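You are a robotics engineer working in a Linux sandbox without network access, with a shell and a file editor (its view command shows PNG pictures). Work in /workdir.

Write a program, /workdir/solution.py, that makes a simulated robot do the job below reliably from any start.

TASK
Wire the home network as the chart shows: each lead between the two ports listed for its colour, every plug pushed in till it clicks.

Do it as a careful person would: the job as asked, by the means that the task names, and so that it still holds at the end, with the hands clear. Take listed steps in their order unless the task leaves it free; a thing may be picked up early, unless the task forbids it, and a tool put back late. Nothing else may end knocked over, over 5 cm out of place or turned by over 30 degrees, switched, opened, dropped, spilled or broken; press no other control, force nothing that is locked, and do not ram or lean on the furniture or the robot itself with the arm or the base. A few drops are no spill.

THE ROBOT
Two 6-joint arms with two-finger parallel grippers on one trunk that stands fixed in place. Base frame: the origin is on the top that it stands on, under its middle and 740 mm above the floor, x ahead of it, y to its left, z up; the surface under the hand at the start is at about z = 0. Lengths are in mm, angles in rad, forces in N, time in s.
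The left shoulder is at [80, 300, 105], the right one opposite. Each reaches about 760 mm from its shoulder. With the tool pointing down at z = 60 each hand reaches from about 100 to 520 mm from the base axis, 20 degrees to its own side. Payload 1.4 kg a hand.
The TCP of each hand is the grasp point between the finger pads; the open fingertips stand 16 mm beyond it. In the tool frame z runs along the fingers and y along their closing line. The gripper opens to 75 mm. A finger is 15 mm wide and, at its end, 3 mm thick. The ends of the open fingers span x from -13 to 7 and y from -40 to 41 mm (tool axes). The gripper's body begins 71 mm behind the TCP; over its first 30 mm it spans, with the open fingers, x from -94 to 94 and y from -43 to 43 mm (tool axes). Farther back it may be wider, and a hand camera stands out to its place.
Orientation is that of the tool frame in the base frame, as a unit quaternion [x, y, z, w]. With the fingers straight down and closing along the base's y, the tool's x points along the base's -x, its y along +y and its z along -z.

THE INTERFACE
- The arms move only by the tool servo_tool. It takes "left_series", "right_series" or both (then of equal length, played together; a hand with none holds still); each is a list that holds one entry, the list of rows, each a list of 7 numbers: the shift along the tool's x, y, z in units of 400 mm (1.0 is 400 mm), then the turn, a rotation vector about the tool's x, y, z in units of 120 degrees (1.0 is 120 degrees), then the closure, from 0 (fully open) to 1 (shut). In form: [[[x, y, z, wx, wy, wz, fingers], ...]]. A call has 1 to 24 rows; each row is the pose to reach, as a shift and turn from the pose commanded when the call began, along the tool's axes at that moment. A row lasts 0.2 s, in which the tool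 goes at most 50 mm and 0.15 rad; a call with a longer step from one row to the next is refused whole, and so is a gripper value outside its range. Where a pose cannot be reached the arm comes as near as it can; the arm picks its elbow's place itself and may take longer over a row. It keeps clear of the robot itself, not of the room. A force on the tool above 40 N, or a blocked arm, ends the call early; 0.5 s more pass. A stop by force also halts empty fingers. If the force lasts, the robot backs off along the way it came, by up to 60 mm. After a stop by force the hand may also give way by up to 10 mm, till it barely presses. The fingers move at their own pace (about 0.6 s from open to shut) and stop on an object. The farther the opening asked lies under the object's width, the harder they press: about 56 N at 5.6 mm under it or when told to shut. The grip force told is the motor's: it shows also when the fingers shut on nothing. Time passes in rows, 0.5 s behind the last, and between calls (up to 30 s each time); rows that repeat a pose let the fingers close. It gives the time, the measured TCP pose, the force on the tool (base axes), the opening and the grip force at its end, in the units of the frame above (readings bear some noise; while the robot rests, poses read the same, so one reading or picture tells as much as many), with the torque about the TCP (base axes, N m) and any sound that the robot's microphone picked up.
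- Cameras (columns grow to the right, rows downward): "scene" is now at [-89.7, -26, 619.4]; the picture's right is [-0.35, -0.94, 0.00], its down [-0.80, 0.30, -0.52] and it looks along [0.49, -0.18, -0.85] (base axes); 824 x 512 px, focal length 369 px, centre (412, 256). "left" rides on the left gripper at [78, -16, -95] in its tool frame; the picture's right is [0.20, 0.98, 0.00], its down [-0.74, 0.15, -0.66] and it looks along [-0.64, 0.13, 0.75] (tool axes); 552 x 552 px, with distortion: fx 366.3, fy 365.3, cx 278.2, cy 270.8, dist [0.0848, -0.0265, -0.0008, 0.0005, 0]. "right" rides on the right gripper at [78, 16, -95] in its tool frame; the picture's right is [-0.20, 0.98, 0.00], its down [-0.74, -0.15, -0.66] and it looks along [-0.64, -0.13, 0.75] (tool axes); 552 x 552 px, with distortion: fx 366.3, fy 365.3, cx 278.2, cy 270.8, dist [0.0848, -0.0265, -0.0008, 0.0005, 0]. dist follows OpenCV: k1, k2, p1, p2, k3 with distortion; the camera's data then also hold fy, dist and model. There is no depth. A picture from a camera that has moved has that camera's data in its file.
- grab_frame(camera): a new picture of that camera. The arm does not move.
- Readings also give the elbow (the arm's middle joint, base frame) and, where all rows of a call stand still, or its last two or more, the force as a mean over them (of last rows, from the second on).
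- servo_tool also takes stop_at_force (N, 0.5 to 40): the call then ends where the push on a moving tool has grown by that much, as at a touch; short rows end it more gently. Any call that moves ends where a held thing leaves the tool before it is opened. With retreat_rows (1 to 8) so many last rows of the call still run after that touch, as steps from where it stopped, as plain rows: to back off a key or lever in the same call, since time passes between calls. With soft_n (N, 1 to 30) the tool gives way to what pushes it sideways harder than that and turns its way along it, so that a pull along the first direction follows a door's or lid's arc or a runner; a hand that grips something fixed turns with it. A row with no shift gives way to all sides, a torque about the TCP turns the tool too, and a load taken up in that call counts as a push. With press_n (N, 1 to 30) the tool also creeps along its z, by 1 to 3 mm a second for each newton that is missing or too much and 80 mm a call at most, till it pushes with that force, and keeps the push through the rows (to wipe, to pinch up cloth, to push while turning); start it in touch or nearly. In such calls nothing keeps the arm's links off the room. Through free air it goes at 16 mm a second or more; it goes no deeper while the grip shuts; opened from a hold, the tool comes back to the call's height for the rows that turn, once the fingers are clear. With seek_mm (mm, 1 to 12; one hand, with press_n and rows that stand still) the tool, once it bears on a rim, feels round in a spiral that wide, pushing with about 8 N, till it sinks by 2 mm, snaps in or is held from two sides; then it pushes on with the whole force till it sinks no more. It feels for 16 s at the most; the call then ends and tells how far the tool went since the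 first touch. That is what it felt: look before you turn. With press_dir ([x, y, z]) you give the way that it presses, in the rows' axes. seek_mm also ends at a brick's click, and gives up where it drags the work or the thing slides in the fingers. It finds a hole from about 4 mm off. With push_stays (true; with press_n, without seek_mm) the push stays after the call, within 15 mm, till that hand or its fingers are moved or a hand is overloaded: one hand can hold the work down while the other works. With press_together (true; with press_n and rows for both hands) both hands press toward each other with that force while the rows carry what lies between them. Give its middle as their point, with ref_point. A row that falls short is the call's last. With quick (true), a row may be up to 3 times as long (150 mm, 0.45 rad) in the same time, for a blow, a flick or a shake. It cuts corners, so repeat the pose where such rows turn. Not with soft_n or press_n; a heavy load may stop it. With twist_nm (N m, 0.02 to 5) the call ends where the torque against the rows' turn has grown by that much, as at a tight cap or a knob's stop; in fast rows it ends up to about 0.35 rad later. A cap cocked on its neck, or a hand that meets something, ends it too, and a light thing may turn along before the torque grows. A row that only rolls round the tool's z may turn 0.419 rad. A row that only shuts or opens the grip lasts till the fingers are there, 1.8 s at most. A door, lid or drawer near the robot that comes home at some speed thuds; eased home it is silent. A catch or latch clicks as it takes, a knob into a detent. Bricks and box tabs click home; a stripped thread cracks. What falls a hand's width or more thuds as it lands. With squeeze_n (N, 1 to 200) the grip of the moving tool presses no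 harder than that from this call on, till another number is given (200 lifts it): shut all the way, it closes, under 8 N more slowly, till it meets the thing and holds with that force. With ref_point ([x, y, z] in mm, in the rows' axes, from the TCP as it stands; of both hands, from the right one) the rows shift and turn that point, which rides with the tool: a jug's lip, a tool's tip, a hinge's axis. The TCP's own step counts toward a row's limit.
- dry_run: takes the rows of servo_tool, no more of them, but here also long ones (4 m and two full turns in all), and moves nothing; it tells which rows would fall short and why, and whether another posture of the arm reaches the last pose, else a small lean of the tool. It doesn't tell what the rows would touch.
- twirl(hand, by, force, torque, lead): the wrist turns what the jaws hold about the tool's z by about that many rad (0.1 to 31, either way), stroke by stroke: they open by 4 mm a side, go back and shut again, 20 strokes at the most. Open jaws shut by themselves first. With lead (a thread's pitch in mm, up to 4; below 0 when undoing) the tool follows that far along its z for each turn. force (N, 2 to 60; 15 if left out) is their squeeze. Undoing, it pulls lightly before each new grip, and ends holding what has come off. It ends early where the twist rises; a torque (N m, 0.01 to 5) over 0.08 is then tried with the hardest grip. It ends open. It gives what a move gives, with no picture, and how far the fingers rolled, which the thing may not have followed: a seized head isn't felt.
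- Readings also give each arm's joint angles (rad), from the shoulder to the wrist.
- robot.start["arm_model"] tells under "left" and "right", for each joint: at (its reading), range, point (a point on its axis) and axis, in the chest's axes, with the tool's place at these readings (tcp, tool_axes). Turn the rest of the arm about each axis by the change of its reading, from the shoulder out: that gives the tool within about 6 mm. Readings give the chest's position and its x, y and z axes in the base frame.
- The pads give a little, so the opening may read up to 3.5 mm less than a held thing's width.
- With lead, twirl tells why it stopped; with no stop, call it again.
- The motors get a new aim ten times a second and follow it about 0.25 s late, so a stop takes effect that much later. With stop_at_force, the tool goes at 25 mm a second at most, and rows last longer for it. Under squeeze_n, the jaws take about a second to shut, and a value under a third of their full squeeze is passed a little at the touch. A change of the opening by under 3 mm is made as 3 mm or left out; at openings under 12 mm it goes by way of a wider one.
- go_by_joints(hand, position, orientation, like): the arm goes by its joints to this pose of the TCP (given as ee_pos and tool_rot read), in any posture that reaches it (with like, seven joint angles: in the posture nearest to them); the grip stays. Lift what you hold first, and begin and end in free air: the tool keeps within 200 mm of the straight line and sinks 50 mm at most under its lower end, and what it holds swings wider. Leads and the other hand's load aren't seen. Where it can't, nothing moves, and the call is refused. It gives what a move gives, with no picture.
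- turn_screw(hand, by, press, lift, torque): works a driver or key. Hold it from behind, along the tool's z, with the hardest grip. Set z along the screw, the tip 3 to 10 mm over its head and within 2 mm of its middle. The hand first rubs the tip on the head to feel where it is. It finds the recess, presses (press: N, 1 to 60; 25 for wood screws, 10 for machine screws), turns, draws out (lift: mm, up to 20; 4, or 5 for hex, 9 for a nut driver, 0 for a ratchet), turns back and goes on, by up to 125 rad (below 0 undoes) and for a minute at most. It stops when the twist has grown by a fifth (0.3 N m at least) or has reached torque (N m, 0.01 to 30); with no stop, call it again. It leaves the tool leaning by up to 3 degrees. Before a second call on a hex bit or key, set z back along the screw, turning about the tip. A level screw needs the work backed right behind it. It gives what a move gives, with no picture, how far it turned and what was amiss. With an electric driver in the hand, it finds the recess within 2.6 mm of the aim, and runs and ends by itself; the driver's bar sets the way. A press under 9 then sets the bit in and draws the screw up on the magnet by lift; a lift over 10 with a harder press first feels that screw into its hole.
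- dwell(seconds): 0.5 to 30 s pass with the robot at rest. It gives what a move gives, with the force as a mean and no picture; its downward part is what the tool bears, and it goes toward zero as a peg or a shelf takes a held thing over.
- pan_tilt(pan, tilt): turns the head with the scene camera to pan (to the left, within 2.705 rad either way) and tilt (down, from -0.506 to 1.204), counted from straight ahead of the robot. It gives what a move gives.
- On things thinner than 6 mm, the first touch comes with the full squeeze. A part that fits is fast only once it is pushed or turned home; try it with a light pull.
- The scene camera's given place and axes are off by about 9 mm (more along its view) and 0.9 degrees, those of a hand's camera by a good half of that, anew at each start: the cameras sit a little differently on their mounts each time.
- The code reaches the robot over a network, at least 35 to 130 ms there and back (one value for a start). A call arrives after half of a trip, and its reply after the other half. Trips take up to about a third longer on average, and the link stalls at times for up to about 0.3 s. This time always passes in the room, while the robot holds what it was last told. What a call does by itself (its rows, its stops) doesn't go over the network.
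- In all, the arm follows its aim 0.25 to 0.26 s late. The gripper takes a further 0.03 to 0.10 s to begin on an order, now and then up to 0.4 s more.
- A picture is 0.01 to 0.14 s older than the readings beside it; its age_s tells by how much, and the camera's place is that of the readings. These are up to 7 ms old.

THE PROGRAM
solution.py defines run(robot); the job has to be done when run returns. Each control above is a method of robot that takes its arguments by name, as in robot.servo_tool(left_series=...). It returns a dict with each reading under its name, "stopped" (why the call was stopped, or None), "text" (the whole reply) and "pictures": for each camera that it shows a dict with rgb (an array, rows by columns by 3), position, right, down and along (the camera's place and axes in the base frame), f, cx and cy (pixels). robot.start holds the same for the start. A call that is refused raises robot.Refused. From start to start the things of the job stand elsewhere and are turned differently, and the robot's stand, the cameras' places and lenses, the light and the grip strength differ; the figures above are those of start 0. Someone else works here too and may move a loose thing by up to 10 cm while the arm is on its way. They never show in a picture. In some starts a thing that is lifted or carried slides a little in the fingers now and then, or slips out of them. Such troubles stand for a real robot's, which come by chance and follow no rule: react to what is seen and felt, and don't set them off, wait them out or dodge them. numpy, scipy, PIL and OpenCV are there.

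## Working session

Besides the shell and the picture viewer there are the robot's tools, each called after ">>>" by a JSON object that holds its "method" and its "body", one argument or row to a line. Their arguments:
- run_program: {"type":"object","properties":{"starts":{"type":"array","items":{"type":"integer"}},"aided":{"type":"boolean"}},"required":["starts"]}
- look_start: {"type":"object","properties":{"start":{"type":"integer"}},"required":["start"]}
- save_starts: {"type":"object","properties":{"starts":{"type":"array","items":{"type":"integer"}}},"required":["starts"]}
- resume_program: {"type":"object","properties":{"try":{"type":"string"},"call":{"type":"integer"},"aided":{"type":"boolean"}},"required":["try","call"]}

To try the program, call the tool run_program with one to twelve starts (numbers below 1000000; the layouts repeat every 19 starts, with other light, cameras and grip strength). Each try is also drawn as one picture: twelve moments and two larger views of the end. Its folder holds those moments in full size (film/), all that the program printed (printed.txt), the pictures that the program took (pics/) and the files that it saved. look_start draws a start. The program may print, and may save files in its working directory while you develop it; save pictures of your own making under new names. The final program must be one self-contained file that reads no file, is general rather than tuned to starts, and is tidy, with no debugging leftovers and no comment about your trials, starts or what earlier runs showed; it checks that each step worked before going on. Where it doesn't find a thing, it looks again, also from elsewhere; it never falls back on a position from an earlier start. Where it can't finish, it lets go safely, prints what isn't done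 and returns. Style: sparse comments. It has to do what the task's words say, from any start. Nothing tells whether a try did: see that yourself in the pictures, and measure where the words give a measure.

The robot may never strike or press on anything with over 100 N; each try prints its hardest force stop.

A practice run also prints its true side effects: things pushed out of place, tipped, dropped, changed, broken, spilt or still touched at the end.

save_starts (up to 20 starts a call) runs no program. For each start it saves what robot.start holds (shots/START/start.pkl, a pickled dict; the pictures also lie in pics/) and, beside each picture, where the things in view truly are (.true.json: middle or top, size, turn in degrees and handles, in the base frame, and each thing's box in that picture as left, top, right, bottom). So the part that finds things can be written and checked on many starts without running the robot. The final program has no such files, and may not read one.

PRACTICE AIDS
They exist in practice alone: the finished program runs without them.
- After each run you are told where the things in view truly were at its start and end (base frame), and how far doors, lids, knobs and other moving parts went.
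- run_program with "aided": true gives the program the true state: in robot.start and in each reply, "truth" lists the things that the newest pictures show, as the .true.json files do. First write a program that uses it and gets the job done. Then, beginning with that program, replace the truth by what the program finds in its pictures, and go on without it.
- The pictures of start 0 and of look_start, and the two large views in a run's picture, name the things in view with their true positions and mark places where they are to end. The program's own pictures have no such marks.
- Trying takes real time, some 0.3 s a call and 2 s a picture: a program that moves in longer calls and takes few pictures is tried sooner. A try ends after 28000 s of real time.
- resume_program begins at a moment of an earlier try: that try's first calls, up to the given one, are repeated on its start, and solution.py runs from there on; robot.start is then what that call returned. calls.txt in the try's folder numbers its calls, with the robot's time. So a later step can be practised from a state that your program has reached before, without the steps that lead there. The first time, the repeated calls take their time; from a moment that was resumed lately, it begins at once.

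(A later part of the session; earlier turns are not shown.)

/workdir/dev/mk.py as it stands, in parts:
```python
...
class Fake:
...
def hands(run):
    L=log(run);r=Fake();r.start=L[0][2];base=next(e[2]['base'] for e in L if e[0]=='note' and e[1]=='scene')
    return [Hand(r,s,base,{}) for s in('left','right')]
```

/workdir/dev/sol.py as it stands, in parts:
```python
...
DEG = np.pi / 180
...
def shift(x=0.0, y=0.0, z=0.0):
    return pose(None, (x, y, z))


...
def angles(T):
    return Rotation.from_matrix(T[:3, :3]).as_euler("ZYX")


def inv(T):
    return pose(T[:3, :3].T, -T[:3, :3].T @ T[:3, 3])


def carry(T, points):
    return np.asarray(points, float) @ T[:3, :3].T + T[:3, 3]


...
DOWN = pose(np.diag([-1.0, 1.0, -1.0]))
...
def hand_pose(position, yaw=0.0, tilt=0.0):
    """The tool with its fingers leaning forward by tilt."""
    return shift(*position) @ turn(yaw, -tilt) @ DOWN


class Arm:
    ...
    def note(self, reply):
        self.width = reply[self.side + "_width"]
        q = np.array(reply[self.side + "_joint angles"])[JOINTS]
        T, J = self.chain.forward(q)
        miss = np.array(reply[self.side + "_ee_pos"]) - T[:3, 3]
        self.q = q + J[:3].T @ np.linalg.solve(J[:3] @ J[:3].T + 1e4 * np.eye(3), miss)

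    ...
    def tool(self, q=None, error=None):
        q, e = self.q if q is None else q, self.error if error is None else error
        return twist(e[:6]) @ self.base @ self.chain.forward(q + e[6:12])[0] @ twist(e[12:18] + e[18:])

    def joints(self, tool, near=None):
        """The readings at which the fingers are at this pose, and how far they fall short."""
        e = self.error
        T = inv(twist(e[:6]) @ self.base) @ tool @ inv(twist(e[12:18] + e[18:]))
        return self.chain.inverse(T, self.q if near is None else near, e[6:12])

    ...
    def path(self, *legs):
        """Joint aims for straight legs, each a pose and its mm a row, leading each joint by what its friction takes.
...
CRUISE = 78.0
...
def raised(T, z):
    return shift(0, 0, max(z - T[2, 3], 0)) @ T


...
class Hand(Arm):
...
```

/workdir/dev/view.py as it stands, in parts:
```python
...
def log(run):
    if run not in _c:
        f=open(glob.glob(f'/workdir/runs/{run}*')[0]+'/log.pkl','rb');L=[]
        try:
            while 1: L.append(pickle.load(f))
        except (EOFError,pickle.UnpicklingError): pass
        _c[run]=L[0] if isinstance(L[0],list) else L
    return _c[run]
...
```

```bash
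cd /workdir; cat src/h_task.py; cat dev/har.py dev/x32.py dev/tr.sh dev/ed.py
```

```text
# ---------------------------------------------------------------- the job

LEFT, RIGHT = 0, 1
# The leads in their order, each with the end that goes first and how many of its ends are in after that step.
STEPS = [("purple", LEFT, 2), ("pink", LEFT, 2), ("teal", LEFT, 1), ("black", RIGHT, 2), ("teal", LEFT, 2),
         ("blue", RIGHT, 2), ("orange", RIGHT, 2), ("yellow", RIGHT, 2), ("red", LEFT, 2), ("green", RIGHT, 2)]
FIRST_LOOKS = {
    "left": [(-110, 250, 90, 0, 10), (-150, 140, 110, -10, 0), (-120, 30, 90, 5, 20), (-60, 180, 70, 12, 28)],
    "right": [(-110, -260, 90, 0, 10), (-150, -130, 110, 10, 0), (-150, -400, 110, -5, 0), (-60, -330, 70, -12, 28)],
}
TABLE = (-330, 0, -520, 380)
CARRY = 85.0
SURE = 0.5


def cord_length(colour):
    return 270.0 if colour in ("red", "yellow", "black") else 350.0


def leg_length(colour):
    """From a nose to the bend in the middle of the lead."""
    return cord_length(colour) / 2 + 25


def off_bow(colour, points):
    """How far these points lie outside the bow that the lead makes once it is plugged in."""
    left, right = (PORTS[port] for port in CHART[colour])
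    half = (left - right) / 2
    depth = 37 + cord_length(colour) / 2 - 0.42 * half - 0.0012 * half ** 2
    radius = min(half, depth - 45)
    past = np.stack([-points[..., 0] - depth, np.abs(points[..., 1] - (left + right) / 2) - half], -1) + radius
    return np.linalg.norm(np.maximum(past, 0), axis=-1) + np.minimum(past.max(-1), 0) - radius


class Sighting:
    def __init__(self, score, plug, fresh=False):
        self.score, self.plug, self.fresh = score, plug, fresh
        self.middle = middle_of(plug)


class Job:
    def __init__(self, robot):
        self.robot, self.plugged, self.loose = robot, {}, {colour: [] for colour in CHART}
        self.staged, self.rolled = set(), {}
        self.failures, self.rebuffs = dict.fromkeys(CHART, 0), dict.fromkeys(CHART, 0)
        robot.pan_tilt(pan=0.0, tilt=0.95)
        view = View(robot.grab_frame(camera="scene")["pictures"]["scene"])
        guesses = [turn(a * DEG) @ shift(-x, -60) @ view.told for a in (-4, -2, 0, 2, 4) for x in range(370, 551, 20)]
        self.head = find_row(view, guesses, (160, 15), 12)[0]
        rough = self.head @ inv(view.told)
        self.base = shift(rough[0, 3] + rough[2, 3], rough[1, 3]) @ turn(angles(rough)[0])
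        self.hands = [Hand(robot, side, self.base, self.plugged) for side in ("left", "right")]
        for hand in self.hands:
            for view in hand.calibrate(FIRST_LOOKS[hand.side]):
                self.note_plugs(view)
            hand.withdraw()

    def open_ports(self, colour):
        return [port for port in CHART[colour] if port not in self.plugged]

    def bows(self):
        return [colour for colour in CHART if not self.open_ports(colour)]

    def likely(self, colour):
        return [seen for seen in self.loose[colour] if seen.score > 0.22][:len(self.open_ports(colour))]

    def use(self, hand):
        for other in self.hands:
            if other is not hand:
                other.withdraw()
        return hand

    def hands_for(self, y):
        return self.hands if y > self.base[1, 3] else self.hands[::-1]

    def note_plugs(self, view):
        """Brings the places of the loose plugs up to date."""
        x, y, _ = view.T[:3, 3]
        area = (max(x + 15, TABLE[0]), x + 270, max(y - 170, TABLE[2]), min(y + 170, TABLE[3])) if view.on_hand else TABLE
        for colour in CHART:
            if not self.open_ports(colour) or colour == "black" and not view.on_hand:
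                continue
            found = [Sighting(score, plug, view.on_hand) for score, plug in find_plugs(view, colour, area)]
            for old in self.loose[colour]:
                spots = carry(old.plug, [(0, 0, 0), (-20, -8, 0), (-20, 8, 0), (-45, 0, 0)])
                same = [new for new in found if np.linalg.norm(new.middle - old.middle) < 12]
                if view.shows(view.project(spots)).all() and not same:
                    old.score *= 0.6 if not view.on_hand else 0.3 if np.hypot(*spots[0, :2] - (x, y)) < 240 else 0.9
                if not same or old.score > same[0].score and (old.fresh or not view.on_hand):
                    found = [new for new in found if new not in same] + [old]
            self.loose[colour] = sorted((seen for seen in found if seen.score > 0.12), key=lambda seen: -seen.score)[:4]

    def overview(self):
        for hand in self.hands:
            hand.withdraw()
        self.scene = View(self.robot.grab_frame(camera="scene")["pictures"]["scene"])
        self.scene.T = self.head
        balance(self.scene)
        for port, colour in self.plugged.items():
            hide_plug(self.scene, colour, seat(port, shape_of(colour).nose[0]))
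        self.note_plugs(self.scene)

    def look_at(self, x, y, z=90):
        hand = self.use(self.hands_for(y)[0])
        hand.opening = 70
        hand.travel(hand.within_reach(x - 35, y, z), pace=40, rest=3)
        view = hand.look()
        self.note_plugs(view)
        return view

    def places_to_look(self, colour):
        def unsure():
            return [seen.middle[:2] for seen in self.loose[colour] if not (seen.fresh and seen.score > SURE)][:2]

        middles = [seen.middle[:2] for seen in self.likely(colour)]
        if middles:
            yield np.mean(middles, 0)
        yield from unsure()
        self.overview()
        yield from [(x - 20, y, 110) for x, y in unsure()]
        near = np.mean(middles, 0)[1] if middles else PORTS[self.open_ports(colour)[0]]
        for place in sorted([(x, y, 130) for x in (-90, -220) for y in range(-440, 321, 150)],
                            key=lambda place: abs(place[1] - near))[:4]:
            yield place
        yield from unsure()

    def locate(self, colour):
        """The loose plugs of a lead, freshly seen, from left to right."""
        count = len(self.open_ports(colour))
        for seen in self.loose[colour]:
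            seen.score, seen.fresh = min(seen.score, 0.45), False
        for place in self.places_to_look(colour):
            try:
                self.look_at(*place)
            except Mishap:
                continue
            if sum(seen.fresh and seen.score > SURE for seen in self.loose[colour]) >= count:
                break
        plugs = [seen.plug for seen in self.likely(colour) if seen.fresh]
        if not plugs:
            raise Mishap("no plug in sight")
        across = np.mean([T[:3, 1] for T in plugs], 0) + (0, 0.5, 0)
        return sorted(plugs, key=lambda T: -middle_of(T) @ across)

    def expect(self, colour, *plugs):
        """Notes where the loose plugs of a lead should now be."""
        self.loose[colour] = [Sighting(0.45, plug) for plug in plugs if plug is not None]

    def spots(self, colour, wanted, ahead, beside):
        """Places to lay a plug, the best first: near the wanted one, and clear of other leads and their bows."""
        x, y = np.meshgrid(np.arange(-340, 30, 2.0), np.arange(-560, 421, 2.0), indexing="ij")
        grid = np.dstack([x, y, 0 * x + 3])
        taken = np.float32(clutter(self.scene, grid, [c for c in HUES if c != colour]) | (x > -6))
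        for other in CHART:
            if other != colour:
                for seen in self.likely(other):
                    taken += 2 * (np.linalg.norm(grid - seen.middle, axis=-1) < 16)
                if other in ahead or other in self.bows():
                    gap = off_bow(other, grid)
                    taken += 5 * (gap < 14) + 0.1 * ramp(gap, 55, 14)
        around = np.moveaxis(np.mgrid[-80:81:2, -80:81:2, 0:1][..., 0], 0, -1) @ turn(heading(wanted))[:3, :3]
        footprint = (np.abs(around[..., 0] + 22) < 25) & (np.abs(around[..., 1] - beside / 2) < 16 + abs(beside) / 2)
        cost = cv2.filter2D(taken, -1, np.float32(footprint)) * 2 + np.hypot(0.5 * (x - wanted[0, 3]), y - wanted[1, 3])
        for port in set(CHART[colour]) & set(self.plugged):
            cost += 20 * np.maximum(np.hypot(x - 12, y - PORTS[port]) - (cord_length(colour) - 50), 0)
        cost[(x < -270) | (x > -20) | (y < -490) | (y > 340) | (x % 4 != 0) | (y % 8 != 0)] = np.inf
        return [lying(colour, x.flat[k], y.flat[k], heading(wanted)) for k in np.argsort(cost, axis=None)[:900]]

    def move_plug(self, colour, plug, mate, wanted, ahead=(), port=None, beside=0.0):
        """Lays a plug somewhere else. With beside, its mate is to follow and lie so far to its left."""
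        self.overview()
        holds = LIGHT + FIRM if self.failures[colour] % 3 == 2 else FIRM + LIGHT
        ways = [(hand, hold) for hold in holds for hand in self.hands_for(plug[1, 3])
                if hand.reaches(grasp_pose(colour, plug, hold))]
        takers = [hand for hand in self.hands if port is None or hand.reaches(grasp_pose(colour, seat(port, 13)))]
        for target in self.spots(colour, wanted, ahead, beside) if ways else []:
            if not any(hand.reaches(grasp_pose(colour, target, along=-8)) for hand in takers):
                continue
            for hand, hold in ways:
                if hand.reaches(grasp_pose(colour, target, (hold[0], np.pi * (hold[1] == np.pi)))):
                    self.use(hand).pick(colour, plug, hold, ANYWHERE)
                    self.expect(colour, target, target @ shift(0, beside) if beside else mate)
                    route = [raised(level(plug), CARRY)]
                    if beside:
                        route += [raised(shift(*plug[:3, 3]), CARRY + 20)] + [shift(-d, 0, 60) @ target for d in (20, 35)]
                    hand.bring(*route, shift(0, 0, 55) @ target)
                    hand.lay(target)
                    return
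        raise Mishap("no place to lay the plug")

    def in_the_way(self, colour, other):
        return [seen.plug for seen in self.likely(colour) if off_bow(other, seen.middle) < 14]

    def clear(self, step):
        """Moves the plugs of later leads out from where this lead will lie."""
        colour = STEPS[step][0]
        later = [name for name, _, ends in STEPS[step:] if ends == 2]
        tries = dict.fromkeys(CHART, 0)
        self.overview()
        while True:
            waiting = [other for other in CHART if other != colour and tries[other] < 4 and self.in_the_way(other, colour)]
            if not waiting:
                return
            other = min(waiting, key=tries.get)
            tries[other] += 1
            with self.attempt(other):
                plugs = self.locate(other)
                blocking = [T for T in plugs if any(T is block for block in self.in_the_way(other, colour))]
                if blocking:
                    # The plug on the side that the noses point to moves away from its mate.
                    plug = blocking[(tries[other] + (heading(blocking[0]) > 0)) % len(blocking)]
                    ahead = later[:(later + [other]).index(other)]
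                    self.park(other, plug, next((T for T in plugs if T is not plug), None), ahead)
                    self.locate(other)

    def park(self, colour, plug, mate, ahead):
        if mate is None:
            return self.move_plug(colour, plug, mate, plug, ahead)
        side = np.sign(middle_of(mate)[1] - middle_of(plug)[1])
        if any(off_bow(other, middle_of(mate)) < 14 for other in ahead):
            return self.move_plug(colour, plug, mate, shift(*plug[:3, 3]), ahead, beside=40 * side)
        self.move_plug(colour, plug, mate, shift(*mate[:3, 3]) @ shift(0, -44 * side), ahead)

    @contextmanager
    def attempt(self, colour):
        """Where a step fails, the hands put down what they hold."""
        try:
            yield
        except Mishap as mishap:
            self.failures[colour] += 1
            self.rebuffs[colour] += isinstance(mishap, Unseated)
            for hand in self.hands:
                if hand.held is not None:
                    with suppress(Mishap):
                        self.loose[hand.colour].append(Sighting(0.45, hand.put_down()))

    def landing(self, colour, port, mate):
        """Where the mate comes to lie as the other plug goes to this port, and whether that is safe."""
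        side, leg = 1 - 2 * (port == CHART[colour][LEFT]), leg_length(colour)
        bend = np.array([13 - leg, PORTS[port] + 20 * side, mate[2, 3]])
        way = middle_of(mate) - bend
        far = np.linalg.norm(way) + 22
        plug = shift(*bend) @ turn(np.arctan2(way[1], way[0])) @ shift(np.clip(far, leg, leg + 60))
        gap = min((off_bow(other, middle_of(plug)) for other in self.bows()), default=np.inf)
        return plug, gap > 10 + 2 * max(leg - 30 - far, 0) and side * way[1] > 40

    def turn_over(self, hand, hold, colour, plug, mate, lie):
        """Lets go of a plug that is not upright, and rolls it a quarter turn."""
        hand.let_go(hand.width + 10)
        toward = (-70 - plug[1, 3]) if mate is None else (inv(level(plug)) @ mate)[1, 3]
        side = np.sign(toward)
        if lie == ON_SIDE:
            lean = 0.3 * self.rolled.get(colour, 0) + 0.05 * side
            side = np.sign(lean - (hand.latch_side(colour, plug, hold) if shape_of(colour) is NETWORK else 0))
        way = 40.0 if mate is None else np.clip(side * toward + 35, 30, 90)
        for hand in self.hands_for(plug[1, 3] + 100 * side):
            hold = next((hold for hold in LIGHT[:3] if hand.reaches(grasp_pose(colour, plug, hold))), None)
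            route = hold and hand.roll_route(colour, plug, side, way)
            if route:
                self.use(hand).pick(colour, plug, hold)
                self.rolled[colour], self.rebuffs[colour] = side, 0
                self.expect(colour, lying(colour, *route[-1][:2, 3], heading(route[-1])), mate)
                return hand.roll(route)
        raise Cramped("no room to roll the plug")

    def plug_end(self, colour, first, shuffle):
        """Plugs in one end of a lead, or lays a plug so that this can be done."""
        plugs, ports = self.locate(colour), self.open_ports(colour)
        end = (first + self.failures[colour] // 4) % len(ports)
        plug, port = plugs[min(end, len(plugs) - 1)], ports[end]
        mate = next((T for T in plugs if T is not plug), None)
        side = 1 if port == CHART[colour][LEFT] else -1
        landing = None
        if mate is not None:
            landing, safe = self.landing(colour, port, mate)
            if not safe and colour not in self.staged:
                spot = np.array([min(mate[0, 3], -165) - 35, PORTS[port] - side * (leg_length(colour) + 45)])
                way = spot - carry(mate, (-leg_length(colour), 0, 0))[:2]
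                self.move_plug(colour, mate, plug, lying(colour, *spot, np.arctan2(way[1], way[0])))
                self.staged.add(colour)
                return
        ways = [(hand, hold) for hold in FIRM for hand in self.hands_for((plug[1, 3] + 2 * PORTS[port]) / 3)
                if hand.reaches(grasp_pose(colour, plug, hold)) and hand.reaches(grasp_pose(colour, seat(port, 15)))]
        if ways and not shuffle:
            hand, hold = ways[0]
            with suppress(Cramped):
                lie = self.use(hand).pick(colour, plug, hold)
                # A USB plug shows which way up it is only by not going in.
                if lie != UPRIGHT or shape_of(colour) is USB and self.rebuffs[colour] > 1:
                    return self.turn_over(hand, hold, colour, plug, mate, lie)
                self.expect(colour, landing)
                route = [raised(level(plug), CARRY)]
                if mate is not None and abs(mate[1, 3] - plug[1, 3]) < 100:
                    route.append(shift(min(plug[0, 3], -30), plug[1, 3] + np.clip(PORTS[port] - plug[1, 3], -120, 120), CARRY))
                hand.bring(*route, shift(-30, PORTS[port], 72))
                return hand.plug_in(port)
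        if len(ports) == 1:
            wanted = lying(colour, -45, PORTS[port] + 15 * side, 35 * DEG * side)
        else:
            wanted = lying(colour, plug[0, 3], plug[1, 3] + 25 * side)
        self.move_plug(colour, plug, mate, wanted, port=port)

    def inspect(self, colours):
        """Looks at the ports of these leads. Notes which are empty, and pushes home a plug that is only part way in."""
        view = None
        for port, colour in sorted(((port, colour) for colour in colours for port in CHART[colour]), key=lambda pair: PORTS[pair[0]]):
            with self.attempt(colour):
                if view is None or abs(view.T[1, 3] - PORTS[port]) > 50:
                    view = self.look_at(0, PORTS[port] + 25, 85)
                short = shortfall(view, colour, port) if view.placed else 0.0
                if short is None:
                    self.plugged.pop(port, None)
                elif short > 2.5:
                    self.plugged.pop(port, None)
                    self.mend(port, colour)

    def mend(self, port, colour):
        grasp = grasp_pose(colour, seat(port, 8), (44 * DEG, 0.0))
        hand = self.use(max(self.hands_for(PORTS[port]), key=lambda hand: hand.reaches(grasp)))
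        hand.opening, hand.clicked = 25, False
        hand.travel(shift(0, 0, 30) @ grasp)
        hand.finish(port, colour)

    def wire(self, colour, first, ends):
        shuffle = False
        for _ in range(16):
            if 2 - len(self.open_ports(colour)) >= ends:
                return
            before = self.failures[colour]
            with self.attempt(colour):
                self.plug_end(colour, first, shuffle)
            failed = self.failures[colour] > before
            shuffle = failed and self.failures[colour] % 4 == 2
            if failed:
                self.inspect([colour])

    def run(self):
        for _ in range(3):
            for step, (colour, first, ends) in enumerate(STEPS):
                if ends == 2 and self.open_ports(colour):
                    with self.attempt(colour):
                        self.clear(step)
                self.wire(colour, first, ends)
            self.inspect(CHART)
            if len(self.bows()) == len(CHART):
                break
        for hand in self.hands:
            with suppress(Mishap):
                hand.withdraw()
        for colour in CHART:
            for port in self.open_ports(colour):
                print(f"Not done: the {colour} lead is not in {port}.")


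def run(robot):
    Job(robot).run()
"""dev harness: logs calls of the skills."""
import sys,functools,pickle
sys.path.insert(0,'/workdir/dev')
import sol
from sol import *
from trace_ import Proxy,Handover
R=[None];OUT=[None];depth=[0]
def f6(T): return np.r_[T[:3,3],angles(T)/DEG]
def short(a):
    if isinstance(a,np.ndarray):
        if a.shape==(4,4): return '<'+' '.join('%.1f'%v for v in f6(a)[:3])+' | '+' '.join('%.0f'%v for v in f6(a)[3:])+'>'
        if a.dtype==bool: return f'{a.sum()}/{len(a)}'
        if a.size<10: return '['+' '.join('%.2f'%v for v in a.ravel())+']'
        return '.'
    if a is ANYWHERE: return 'ANY'
    if isinstance(a,(list,tuple)): return '('+','.join(short(x) for x in a[:6])+')'
    if isinstance(a,dict): return '{'+','.join(f'{short(k)}:{short(v)}' for k,v in a.items())+'}'
    if isinstance(a,Arm): return a.side[0].upper()
    if isinstance(a,(float,np.floating)): return '%.2f'%a
    if isinstance(a,(str,int,bool,np.bool_,np.integer)) or a is None: return str(a)
    return '.'
_t=[0]
def CLOCK(t):
    _t[0]=(t or {}).get('clock',_t[0]);return _t[0]
def say(*a):
    r=R[0];t=getattr(r,'last',None) if 'last' in r.__dict__ else None
    print('%4d %4.0f'%(r.n-1,CLOCK(t)),' '*depth[0],*a,file=OUT[0],flush=True)
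def watch(owner,name,enter=True,after=None,args=True):
    f=getattr(owner,name)
    @functools.wraps(f)
    def g(*a,**k):
        s=name+(' '+' '.join(short(x) for x in a if short(x)!='.') if args else '')
        if enter: say(s)
        depth[0]+=1
        try: r=f(*a,**k)
        except Mishap as e:
            depth[0]-=1;say(name,'MISHAP',e);raise
        depth[0]-=1
        x=after(r,*a,**k) if after else ''
        if x is not None and (not enter or r is not None or x): say((name if enter else s),'->',short(r),x)
        return r
    setattr(owner,name,g)
def fit_note(r,view,colour,*a,**k):
    R[0].put(('plug',getattr(view,'k',0),dict(T=view.T,P=r[0],colour=colour)))
def after_play(r,a,aims):
    reply=R[0].last;t=reply['text']
    if not r: return 'STOP '+str(reply['stopped'])[:150]
    if 'short' in t: return 'SHORT '+t[max(0,t.find('short')-80):][:200].replace('\n',' ')
    if reply.get('heard') and reply['heard']!='snap': return 'heard '+str(reply['heard'])
def after_look(v,arm,learn=True):
    R[0].put(('note',v.k,dict(T=v.T,mount=arm.mount,width=arm.width,side=arm.side,placed=v.placed,held=arm.held,tool=arm.tool())))
    return None if v.placed else 'NOT PLACED'
def after_picture(v,arm): v.k=R[0].n-1
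def start(robot,**k):
    R[0]=robot=Proxy(robot,**k);OUT[0]=open('trace.txt','w')
    watch(Arm,'play',False,after_play,False);watch(sol,'fit_plug',False,fit_note,False)
    watch(Surroundings,'fingers',False,lambda r,s,*a:'COVERED' if s.covered else '',False)
    watch(Arm,'look',False,after_look);watch(Arm,'picture',False,after_picture);watch(Arm,'regain')
    watch(Hand,'shut',False,lambda r,a:'w %.1f'%a.width)
    held=lambda r,a,*x,**k:'held '+short(turn(0,-TILT)@DOWN@shift(-5,0,-16)@a.held) if a.held is not None else ''
    watch(Hand,'pick');watch(Hand,'refit',False,held);watch(sol,'latch_up',False,None,False);watch(Hand,'latch_side')
    for n in('lay','plug_in','push_home','roll','put_down'): watch(Hand,n)
    watch(Hand,'rock',False,lambda r,a,*x,**k:str(np.round((a.aim-a.q)[3]*1000))+' snap'*a.clicked)
    watch(Hand,'offset',False);watch(sol,'shortfall',False,lambda r,v,*a:'k=%d'%v.k)
    for n in('locate','move_plug','clear','plug_end','turn_over','inspect','mend'): watch(Job,n)
    def seen(r,job): robot.put(('note','scene',dict(T=job.head,k=robot.n-1,base=job.base)));return 'k=%d'%(robot.n-2)
    watch(Job,'overview',False,seen);watch(Job,'landing',False)
    for n in EXTRA: watch(*n)
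    return robot
EXTRA=[]
def main(robot,act=None,**k):
    robot=start(robot,**k);job=None
    try:
        job=Job(robot);(act or Job.run)(job);job.overview()
    finally:
        if job: print('plugged',len(job.plugged),'failures',{k:v for k,v in job.failures.items() if v})
import os,har
from har import *
def act(job):
    n=int(os.getcwd().split('start')[-1])%19
    for colour,first in {3:[('orange',RIGHT)],8:[('orange',RIGHT),('black',RIGHT),('yellow',RIGHT)],13:[('red',LEFT)],14:[('orange',RIGHT)]}[n]:
        job.wire(colour,first,2);job.inspect([colour])
def main(robot): har.main(robot,act)
# sh dev/tr.sh RUN [from] [count]
grep -v -E "overview|offset|rock.*[0-9] $| locate [a-z]*$|clear|landing|latch_up|refit|shut|pick ->" /workdir/runs/$1/trace.txt | awk -v a=${2:-0} '$1>=a' | head -${3:-60} | cut -c1-${4:-170}
def sub(path,old,new,count=1):
    path='/workdir/'+path
    s=open(path).read()
    assert s.count(old)>=1,(path,old)
    assert count!=1 or s.count(old)==1,(path,old,s.count(old))
    open(path,'w').write(s.replace(old,new))
def between(path,a,b,new):
    path='/workdir/'+path
    s=open(path).read()
    i=s.index(a);j=s.index(b,i+1) if b else len(s)
    open(path,'w').write(s[:i]+new+s[j:])
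```

```bash
cd /workdir; ls runs | tail -30; sh dev/tr.sh 033_start3 200 60 200
```

```text
024_start3
024_start8
025_start0
026_start0
027_start0
027_start3
027_start5
028_start0
028_start5
029_start0
029_start5
030_start22
030_start3
031_start13
031_start22
031_start3
031_start8
032_start13
032_start14
032_start22
032_start27
032_start3
032_start32
032_start8
033_start13
033_start22
033_start27
033_start3
033_start41
033_start8
 219   33   locate -> (<-20.4 115.9 10.2 | 12 -7 -1>,<-23.5 75.4 5.7 | -17 -2 0>) 
 220   39   pick R orange <-23.5 75.4 5.7 | -17 -2 0> (0.52,0.38)
 222   46    regain R
 226   46    fingers -> (0,0,-1.75,28.30,2.20) 
 235   57   turn_over R (0.52,0.38) orange <-23.5 75.4 5.7 | -17 -2 0> <-20.4 115.9 10.2 | 12 -7 -1> 2
 238   64    pick L orange <-23.5 75.4 5.7 | -17 -2 0> (0.14,0.00)
 242   64     fingers -> (0,0,-2.25,20.30,1.16) 
 250   81    pick MISHAP the grip missed
 250   81   turn_over MISHAP the grip missed
 250   81  plug_end MISHAP the grip missed
 250   81  inspect (orange)
 268   81   shortfall orange panel A -> None k=253
 294   81   shortfall orange switch 4 -> None k=271
 294   81  plug_end orange 1 False
 325   81   locate -> (<-22.2 117.9 9.6 | 17 -6 0>,<-18.0 76.1 6.3 | -8 -2 0>) 
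 326   98   pick R orange <-18.0 76.1 6.3 | -8 -2 0> (0.52,0.38)
 331   98    fingers -> (0,0,-3.75,24.30,-0.60) 
 331   98   pick MISHAP no room for the fingers
 331   98   move_plug orange <-18.0 76.1 6.3 | -8 -2 0> <-22.2 117.9 9.6 | 17 -6 0> <-18.0 51.1 6.0 | 0 0 0>
 331   98   move_plug MISHAP out of reach
 331   98  plug_end MISHAP out of reach
 331   98  inspect (orange)
 331   98  plug_end orange 1 True
 331   98   locate MISHAP out of reach
 331   98  plug_end MISHAP out of reach
 331   98  inspect (orange)
 331   98  plug_end orange 1 False
 331   98   locate MISHAP out of reach
 331   98  plug_end MISHAP out of reach
 331   98  inspect (orange)
 331   98  plug_end orange 1 False
 331   98   locate MISHAP out of reach
 331   98  plug_end MISHAP out of reach
 331   98  inspect (orange)
 331   98  plug_end orange 1 False
 331   98   locate MISHAP out of reach
 331   98  plug_end MISHAP out of reach
 331   98  inspect (orange)
 331   98  plug_end orange 1 True
 331   98   locate MISHAP out of reach
 331   98  plug_end MISHAP out of reach
 331   98  inspect (orange)
 331   98  plug_end orange 1 False
 331   98   locate MISHAP out of reach
 331   98  plug_end MISHAP out of reach
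 331   98  inspect (orange)
 331   98  plug_end orange 1 False
 331   98   locate MISHAP out of reach
 331   98  plug_end MISHAP out of reach
 331   98  inspect (orange)
 331   98  plug_end orange 1 False
 331   98   locate MISHAP out of reach
 331   98  plug_end MISHAP out of reach
 331   98  inspect (orange)
 331   98  plug_end orange 1 True
 331   98   locate MISHAP out of reach
 331   98  plug_end MISHAP out of reach
 331   98  inspect (orange)
 331   98  plug_end orange 1 False
 331   98   locate MISHAP out of reach
```

```bash
cd /workdir; cat dev/trace_.py dev/mk.py dev/view.py dev/cv.py; nproc; free -g
```

```text
import pickle,time,sys,glob,numpy as np
np.set_printoptions(precision=2,suppress=True,linewidth=220)
class Handover(BaseException): pass
def entries(run):
    f=open(glob.glob(f'/workdir/runs/{run}*')[0]+'/log.pkl','rb')
    try:
        while 1: yield pickle.load(f)
    except (EOFError,pickle.UnpicklingError): return
def unpack(r):
    import cv2
    if r.get('pictures'): r={**r,'pictures':{c:{**p,'rgb':cv2.imdecode(p['rgb'],1) if p['rgb'].ndim<3 else p['rgb']} for c,p in r['pictures'].items()}}
    return r
class Proxy:
    """replay=(run,n): the first n calls are answered from that run's log; stop=True raises Handover after them."""
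    def __init__(s,robot,replay=None,stop=False,out='log.pkl'):
        s._r=robot; s.Refused=robot.Refused if robot else ZeroDivisionError; s.calls=0; s.n=0; s.upto=0; s.stop=stop; s.off=0
        if replay:
            s.src=entries(replay[0]); s.start=next(s.src)[2]; s.upto=replay[1]
        else: s.start=robot.start
        s.f=open(out,'wb'); s.put(('start',None,s.start))
    def put(s,e):
        pickle.dump(e,s.f); s.f.flush(); s.n+=1
    def __getattr__(s,name):
        def call(**kw):
            if s.calls<s.upto:
                e=next(s.src)
                while e[0] in('plug','note'): e=next(s.src)
                if e[0]!=name: raise SystemExit(f'REPLAY DIVERGED at call {s.calls+1}: {e[0]} vs {name}')
                if e[1]!=kw and not s.off: s.off=1; print('REPLAY ARGS DIFFER at call',s.calls+1)
                s.calls+=1; s.put(e)
                if 'refused' in e[2]: raise s.Refused(e[2]['refused'])
                s.last=unpack(e[2]); return s.last
            if s.stop:
                s.stop=False; print('HANDOVER'); raise Handover()
            s.calls+=1
            try: r=getattr(s._r,name)(**kw)
            except s.Refused as x: s.put((name,kw,{'refused':str(x)})); raise
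            s.last=r
            rr={k:v for k,v in r.items() if k not in('truth',)}
            if rr.get('pictures'):
                import cv2
                rr['pictures']={c:{**p,'rgb':cv2.imencode('.png',p['rgb'],[cv2.IMWRITE_PNG_COMPRESSION,1])[1]} for c,p in r['pictures'].items()}
            s.put((name,kw,rr))
            return r
        return call
from view import *
from sol import *
class Fake:
    Refused=ZeroDivisionError
def hands(run):
    L=log(run);r=Fake();r.start=L[0][2];base=next(e[2]['base'] for e in L if e[0]=='note' and e[1]=='scene')
    return [Hand(r,s,base,{}) for s in('left','right')]
import cv2,numpy as np,sys,glob,pickle
import os
_c={}
def log(run):
    if run not in _c:
        f=open(glob.glob(f'/workdir/runs/{run}*')[0]+'/log.pkl','rb');L=[]
        try:
            while 1: L.append(pickle.load(f))
        except (EOFError,pickle.UnpicklingError): pass
        _c[run]=L[0] if isinstance(L[0],list) else L
    return _c[run]
def pic(run,k,cam=None):
    P=log(run)[k][2]['pictures']
    p=P[cam] if cam else list(P.values())[0]
    if p['rgb'].ndim<3: p={**p,'rgb':cv2.imdecode(p['rgb'],1)}
    return p
def img(run,k,cam=None):
    im=pic(run,k,cam)['rgb'][:,:,::-1]
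    return np.ascontiguousarray(im[::-1,::-1] if im.shape[0]==552 else im)
def crop(im,x,y,w,h,s):
    return cv2.resize(im[y:y+h,x:x+w],None,fx=s,fy=s,interpolation=cv2.INTER_CUBIC)
def tile(ims,cols,out='/workdir/v/m.png',labels=None):
    H=max(i.shape[0] for i in ims);W=max(i.shape[1] for i in ims)
    ims=[cv2.copyMakeBorder(i,0,H-i.shape[0],0,W-i.shape[1],0) for i in ims]
    if labels:
        for i,l in zip(ims,labels): cv2.putText(i,str(l),(5,20),0,0.6,(0,255,255),2)
    while len(ims)%cols: ims.append(np.zeros_like(ims[0]))
    cv2.imwrite(out,np.vstack([np.hstack(ims[i:i+cols]) for i in range(0,len(ims),cols)]))
if __name__=='__main__':
    run=sys.argv[1];cols=int(sys.argv[2]);sc=float(sys.argv[3]);ks=[]
    for a in sys.argv[4:]:
        if '-' in a: lo,hi=map(int,a.split('-')); ks+=[k for k in range(lo,min(hi+1,len(log(run)))) if log(run)[k][2].get('pictures')]
        else: ks.append(int(a))
    ims=[img(run,k) for k in ks]
    ims=[cv2.resize(i,None,fx=sc*552/i.shape[1],fy=sc*552/i.shape[1],interpolation=cv2.INTER_AREA) for i in ims]
    tile(ims,cols,labels=ks)
# centre crops: python3 cv.py cols zoom x y w h RUN:k ...
from view import *
cols,z,x,y,w,h=int(sys.argv[1]),float(sys.argv[2]),*map(int,sys.argv[3:7]);A=[a.split(':') for a in sys.argv[7:]]
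tile([(255*(crop(img(r,int(k)),x,y,w,h,z)/255.)**float(os.environ.get('G',1))).astype(np.uint8) for r,k in A],cols,labels=[r[9:]+':'+k for r,k in A])
2
               total        used        free      shared  buff/cache   available
Mem:               3           0           3           0           0           3
Swap:              0           0           0
```

```bash
cd /workdir/dev; cat > t1.py <<'E'
from mk import *
L=log('033_start3')
H=hands('033_start3')
for k in range(300,len(L)):
    e=L[k]
    if e[0]=='servo_tool': print(k,e[0],list(e[1]),np.round(e[2]['right_joint angles'],2),e[2]['right_ee_pos'],e[2]['stopped'])
h=H[1];print(h.chain.limits, h.base)
last=[e for e in L if e[0]=='servo_tool'][-1][2]
for h in H:
    h.note(last);h.aim=h.q.copy()
    print(h.side,h.tool()[:3,3],angles(h.tool()@inv(DOWN))/DEG,h.q)
    x, y, _ = carry(h.base, (300, 345 if h.side == "left" else -345, 0))
    for T in (raised(h.tool(), CRUISE), hand_pose((x, y, 150), 0, 12 * DEG)):
        print(h.joints(T))
    try: h.path((raised(h.tool(), CRUISE),40),(hand_pose((x, y, 150), 0, 12 * DEG),40));print('ok')
    except Mishap as e: print(e)
E
python3 t1.py
```

```text
Traceback (most recent call last):
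  File "/workdir/dev/t1.py", line 3, in <module>
    H=hands('033_start3')
  File "/workdir/dev/mk.py", line 6, in hands
    L=log(run);r=Fake();r.start=L[0][2];base=next(e[2]['base'] for e in L if e[0]=='note' and e[1]=='scene')
                                             ~~~~^^^^^^^^^^^^^^^^^^^^^^^^^^^^^^^^^^^^^^^^^^^^^^^^^^^^^^^^^^^
StopIteration
```

```bash
cd /workdir/dev; cat > t1.py <<'E'
from mk import *
L=log('033_start3')
r=Fake();r.start=L[0][2]
print([ (k,e[0],e[1]) for k,e in enumerate(L) if e[0]=='note'][-3:])
n=[e for e in L if e[0]=='note' and e[2].get('side')=='right'][-1][2]
for k in range(300,len(L)):
    e=L[k]
    if e[0]=='servo_tool': print(k,e[0],list(e[1]),np.round(e[2]['right_joint angles'],2),e[2]['right_ee_pos'],e[2]['stopped'])
base=shift(-503,-39)
H=[Hand(r,s,base,{}) for s in('left','right')]
h=H[1];print(h.chain.limits)
last=[e for e in L if e[0]=='servo_tool'][-1][2]
for h in H:
    h.note(last);h.aim=h.q.copy()
    print(h.side,h.tool()[:3,3],angles(h.tool()@inv(DOWN))/DEG,h.q)
    x, y, _ = carry(h.base, (300, 345 if h.side == "left" else -345, 0))
    for T in (raised(h.tool(), CRUISE), hand_pose((x, y, 150), 0, 12 * DEG)):
        print(h.joints(T))
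    try: h.path((raised(h.tool(), CRUISE),40),(hand_pose((x, y, 150), 0, 12 * DEG),40));print('ok')
    except Mishap as e: print(e)
E
python3 t1.py
```

```text
[(272, 'note', 271), (297, 'note', 296), (330, 'note', 329)]
326 servo_tool ['left_series'] [-0.15 -0.09  0.    1.78  1.28  1.57 -0.17] [300.4, -342.3, 153.2] None
327 servo_tool ['right_series'] [0.89 1.08 0.   0.56 1.1  1.89 0.54] [436.0, 117.0, 37.4] None
328 servo_tool ['right_series'] [0.9  1.09 0.   0.54 1.1  1.89 0.55] [437.6, 121.0, 42.5] None
[[-2.58309  3.01942]
 [-1.53589  2.05949]
 [ 0.03491  3.05433]
 [-1.53589  1.53589]
 [ 0.03491  3.10669]
 [-2.05949  2.05949]]
left [-209.49630258  308.99565605  155.29945269] [ -1.31665848 -14.69439105  -0.1528955 ] [-0.20411911 -0.18802573  1.86204274  1.21806589  1.51108323 -0.22001866]
(array([-0.20411911, -0.18802573,  1.86204274,  1.21806589,  1.51108323,
       -0.22001866]), np.float64(0.0))
(array([-0.1790919 , -0.12713753,  1.83031959,  1.23225793,  1.53380646,
       -0.17532851]), np.float64(0.0019922105752152868))
ok
right [-65.41819988  81.98124416  42.49748341] [ 16.69274945 -29.98952964  -2.37509166] [0.89494051 1.08568691 0.53543318 1.09937926 1.89401597 0.54505694]
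(array([0.89508094, 1.16465966, 0.23954601, 1.28697133, 1.89321578,
       0.53866244]), np.float64(1.7291725310961705))
(array([-0.17912275, -0.12689389,  1.82987123,  1.23248586,  1.5338143 ,
       -0.17528379]), np.float64(0.0007998289143596296))
ok
```

```bash
cd /workdir; awk '$1>=220 && $1<=251' runs/033_start3/trace.txt | cut -c1-200; cd dev; python3 view.py 033_start3 3 0.8 220-250
```

```text
 220   39   pick R orange <-23.5 75.4 5.7 | -17 -2 0> (0.52,0.38)
 222   46    regain R
 226   46    fingers -> (0,0,-1.75,28.30,2.20) 
 231   46    latch_up -> 0.76 
 232   57    shut R -> None w 13.1
 235   57    refit R -> 0.61 held <37.5 -0.5 4.5 | -0 -1 0>
 235   57    latch_up -> 0.16 
 235   57   pick -> 2 
 235   57   turn_over R (0.52,0.38) orange <-23.5 75.4 5.7 | -17 -2 0> <-20.4 115.9 10.2 | 12 -7 -1> 2
 238   64    pick L orange <-23.5 75.4 5.7 | -17 -2 0> (0.14,0.00)
 242   64     fingers -> (0,0,-2.25,20.30,1.16) 
 247   64     latch_up -> 1.13 
 248   77     shut L -> None w 0.0
 250   81    pick MISHAP the grip missed
 250   81   turn_over MISHAP the grip missed
 250   81  plug_end MISHAP the grip missed
 250   81  inspect (orange)
```

View /workdir/v/m.png

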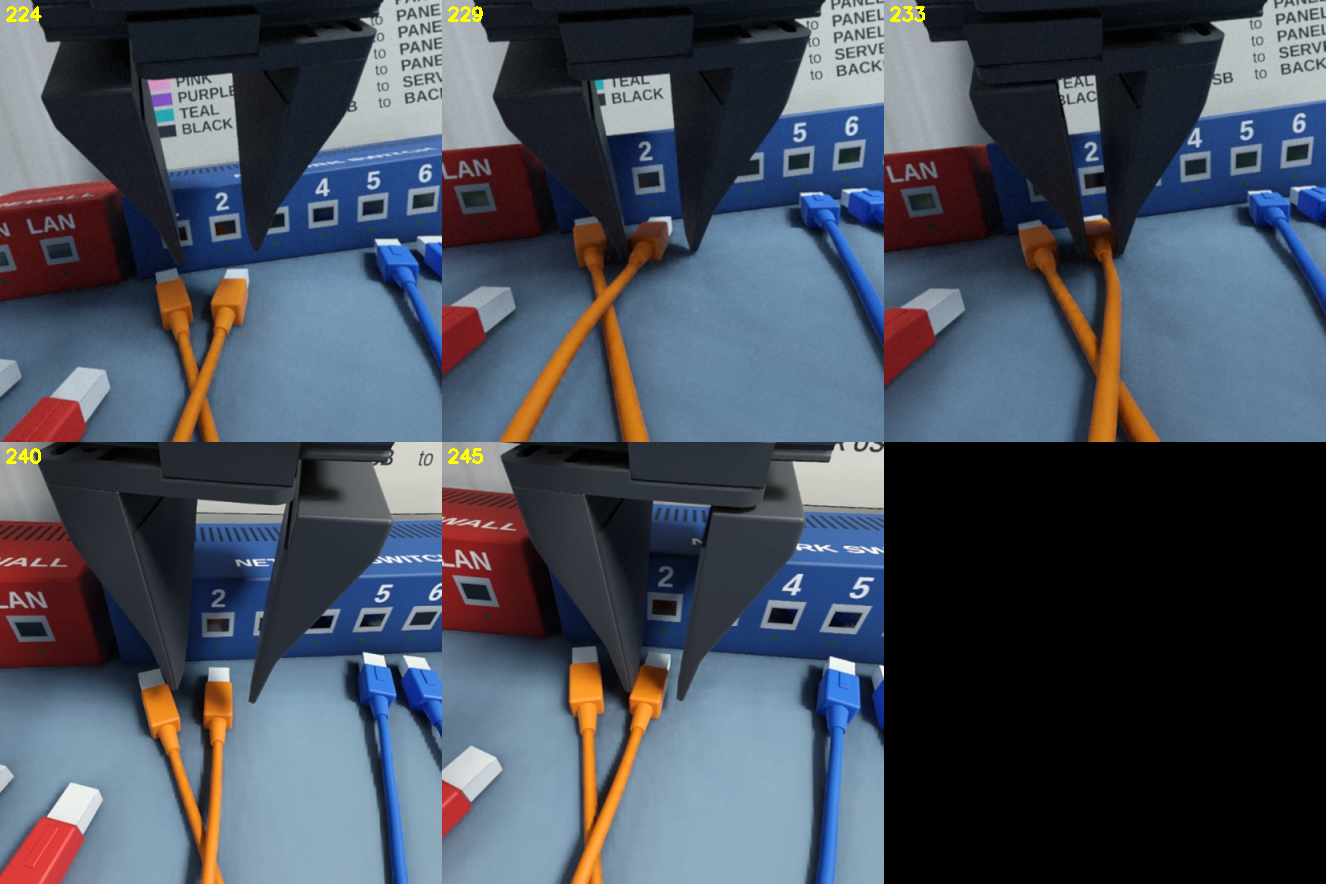

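```bash
cd /workdir/dev; cat > t1.py <<'E'
from mk import *
L=log('033_start3')
for k in range(236,251):
    e=L[k]
    if e[0]=='servo_tool':
        s=list(e[1])[0].split('_')[0];print(k,s,len(e[1][s+'_series'][0]),np.round(e[2][s+'_joint angles'],2),e[2][s+'_ee_pos'],e[2][s+'_ft_force'],e[2][s+'_width'],e[2]['stopped'])
    elif e[0]=='note': print(k,'note',e[1],np.round(e[2]['tool'][:3,3],1),np.round((e[2]['T']@inv(e[2]['mount']))[:3,3],1),e[2]['placed'])
    elif e[0]=='plug': print(k,'plug',np.round(e[2]['P'][:3,3],1),np.round(angles(e[2]['P'])/DEG))
E
python3 t1.py
```

```text
236 right 3 [0.92 1.05 0.   0.69 1.   2.   0.74] [432.4, 125.3, 20.9] [0.7, 0.6, 0.2] 23.0 None
237 right 5 [0.92 1.1  0.   0.28 1.28 1.99 0.73] [435.4, 125.8, 102.6] [-1.9, -2.1, 1.0] 23.0 None
238 right 14 [-0.15 -0.1   0.    1.79  1.26  1.57 -0.15] [302.9, -344.0, 153.5] [-3.8, 1.6, -2.5] 23.0 None
239 left 22 [0.43 0.57 0.   1.39 0.98 1.59 0.12] [437.8, 122.9, 46.3] [-1.5, 0.8, -1.6] 32.0 None
241 note 240 [-55.   85.1  43.5] [-54.8  84.9  43.4] True
242 plug [-18.6  78.6   6.6] [-6. -1. -0.]
243 left 14 [0.43 0.59 0.   1.38 0.97 1.61 0.29] [443.0, 116.9, 42.0] [2.2, -0.6, 0.3] 19.8 None
244 left 7 [0.43 0.6  0.   1.41 0.92 1.6  0.29] [442.4, 116.5, 29.9] [2.7, -1.5, 9.0] 19.8 None
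246 note 245 [-50.4  78.6  26.9] [-50.1  78.1  28.6] True
247 plug [-17.3  78.3   5.6] [-7. -2. -0.]
248 left 5 [0.42 0.59 0.   1.42 0.92 1.61 0.3 ] [443.6, 120.1, 30.0] [2.5, -0.7, 8.4] 0.0 None
249 left 3 [0.43 0.59 0.   1.42 0.92 1.61 0.29] [443.4, 119.9, 31.7] [-1.0, -0.7, 0.2] 9.9 None
250 left 5 [0.42 0.57 0.   1.26 1.1  1.61 0.3 ] [444.1, 118.9, 80.2] [0.8, -0.3, -1.7] 9.9 None
```

```bash
cd /workdir/dev; cat hov.py; cat ov2.py | head -40; ls
```

```text
# refit hover pictures: python3 hov.py RUN[:k]...
from view import *
from sol import *
import sol,re
from har import short
def hovers(run):
    L=log(run)
    for l in open(glob.glob(f'/workdir/runs/{run}*')[0]+'/trace.txt'):
        w=l.split()
        if w[2]=='pick' and w[3] in('L','R'):
            n=[float(x) for x in re.search(r'<(.*?)>',l).group(1).replace('|','').split()]
            note=next((e for e in L[int(w[0]):int(w[0])+8] if e[0]=='note' and e[1]!='scene' and e[1]>int(w[0])),None)
            if note is None: continue
            k=note[1];v=View(pic(run,k));v.T=note[2]['T'];hide_fingers(v,note[2]['mount'],note[2]['width']);balance(v)
            yield k,w[4],shift(*n[:3])@turn(*np.array(n[3:])*DEG),v
def draw(v,c,P,good=None,half=70,size=280):
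    im=np.clip(v.rgb[:,:,::-1],0,255).astype(np.uint8);ctr=v.project(middle_of(P)[None])[0];x,y=np.clip(np.round(ctr-half).astype(int),0,552-2*half)
    im=cv2.resize(im[y:y+2*half,x:x+2*half],(size,size),interpolation=cv2.INTER_CUBIC);s=size/2/half
    T=inv(v.T)@P
    for u in v.pixels(carry(T,plug_outline(shape_of(c),T)[:,:3])): cv2.circle(im,tuple(np.round((u-(x,y)+.5)*s).astype(int)),1,(0,255,0),-1)
    return im
if __name__=='__main__':
  ims=[];lab=[]
  for a in sys.argv[1:]:
    run,*ks=a.split(':')
    for k,c,P,v in hovers(run):
        if ks and str(k) not in ks: continue
        A,_,g=fit_plug(v,c,P,P,LYING,(6,)+FINE,18);B,h=fit_lying(v,c,P)
        if ks or not np.allclose(A,B) or g.mean()<0.55:
            print(run,k,c,short(A),short(g),short(B),short(h));ims.append(draw(v,c,B));lab.append(f'{run[9:]}:{k}')
  if ims: tile(ims[:24],6,labels=lab)
from view import *
import sys
from sol import *
def overlay(run,k,zoom=None,size=None):
    L=log(run)
    while L[k][0]!='grab_frame':k-=1
    v=View(pic(run,k));im=img(run,k).copy();S=3
    notes=[e[2] for e in L if e[0]=='note' and e[1]==k];plugs=[e[2] for e in L if e[0]=='plug' and e[1]==k]
    im=cv2.resize(im,None,fx=S,fy=S,interpolation=cv2.INTER_CUBIC)
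    def dots(P,c):
        for u in v.project(P):
            if np.all(np.abs(u)<2000): cv2.circle(im,tuple(np.round((u+.5)*S-.5).astype(int)),1,c,-1)
    c=None
    for n in notes[:1]:
        v.T=n['T'];dots(ROW_EDGES[:,:3],(0,255,0))
        if n['held'] is not None and not plugs:
            P=v.T@inv(n['mount'])@n['held'];c=v.project(carry(P,[(-15,0,0)]))[0]
            col=[e[2]['colour'] for e in L[:k] if e[0]=='plug'][-1];dots(carry(P,plug_outline(shape_of(col),inv(v.T)@P)[:,:3]),(0,255,255))
        dots(carry(v.T@inv(n['mount']),finger_outline(n['width'])[:,:3]),(255,0,255))
    for p in plugs:
        v.T=p['T'];dots(carry(p['P'],plug_outline(shape_of(p['colour']),inv(v.T)@p['P'])[:,:3]),(0,0,255) if p['colour'] not in('red','orange') else (255,255,0));c=v.project(carry(p['P'],[(-15,0,0)]))[0]
    if zoom and c is not None:
        x,y=np.clip(np.round(c-zoom/2).astype(int),0,552-zoom)*S;im=im[y:y+zoom*S,x:x+zoom*S]
    return cv2.resize(im,(size,size),interpolation=cv2.INTER_AREA)
if __name__=='__main__':
    run,cols,zoom,size=sys.argv[1],int(sys.argv[2]),int(sys.argv[3]),int(sys.argv[4]);ks=sys.argv[5:]
    tile([overlay(*((a.split(':')[0],int(a.split(':')[1])) if ':' in a else (run,int(a))),zoom,size) for a in ks],cols,labels=ks)
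__pycache__
an1.py
an10.py
an11.py
an12.py
an13.py
an14.py
an15.py
an16.py
an17.py
an18.py
an2.py
an20.py
an21.py
an22.py
an23.py
an24.py
an25.py
an26.py
an3.pkl
an3.py
an31.py
an32.py
an33.py
an4.py
an5.py
an6.py
an7.py
an8.py
an9.py
ba.pkl
ba.py
ba2.py
base.py
build.sh
cam.py
cu.py
cv.py
ed.py
exp.py
exp2.py
exp3.py
fing.py
har.py
hov.py
latch.py
mk.py
mk_c.py
mont.py
ov.py
ov2.py
pl.py
pv.py
reach.py
rect.py
rows.pkl
seat_t.py
sheet.py
sheet2.py
side_t.py
sol.py
src_old1
st_a.pkl
st_b.pkl
st_c.pkl
state.pkl
t1.py
t2.py
t3.py
t4.py
tr.sh
trace_.py
view.py
x30.py
x31.py
x32.py
```

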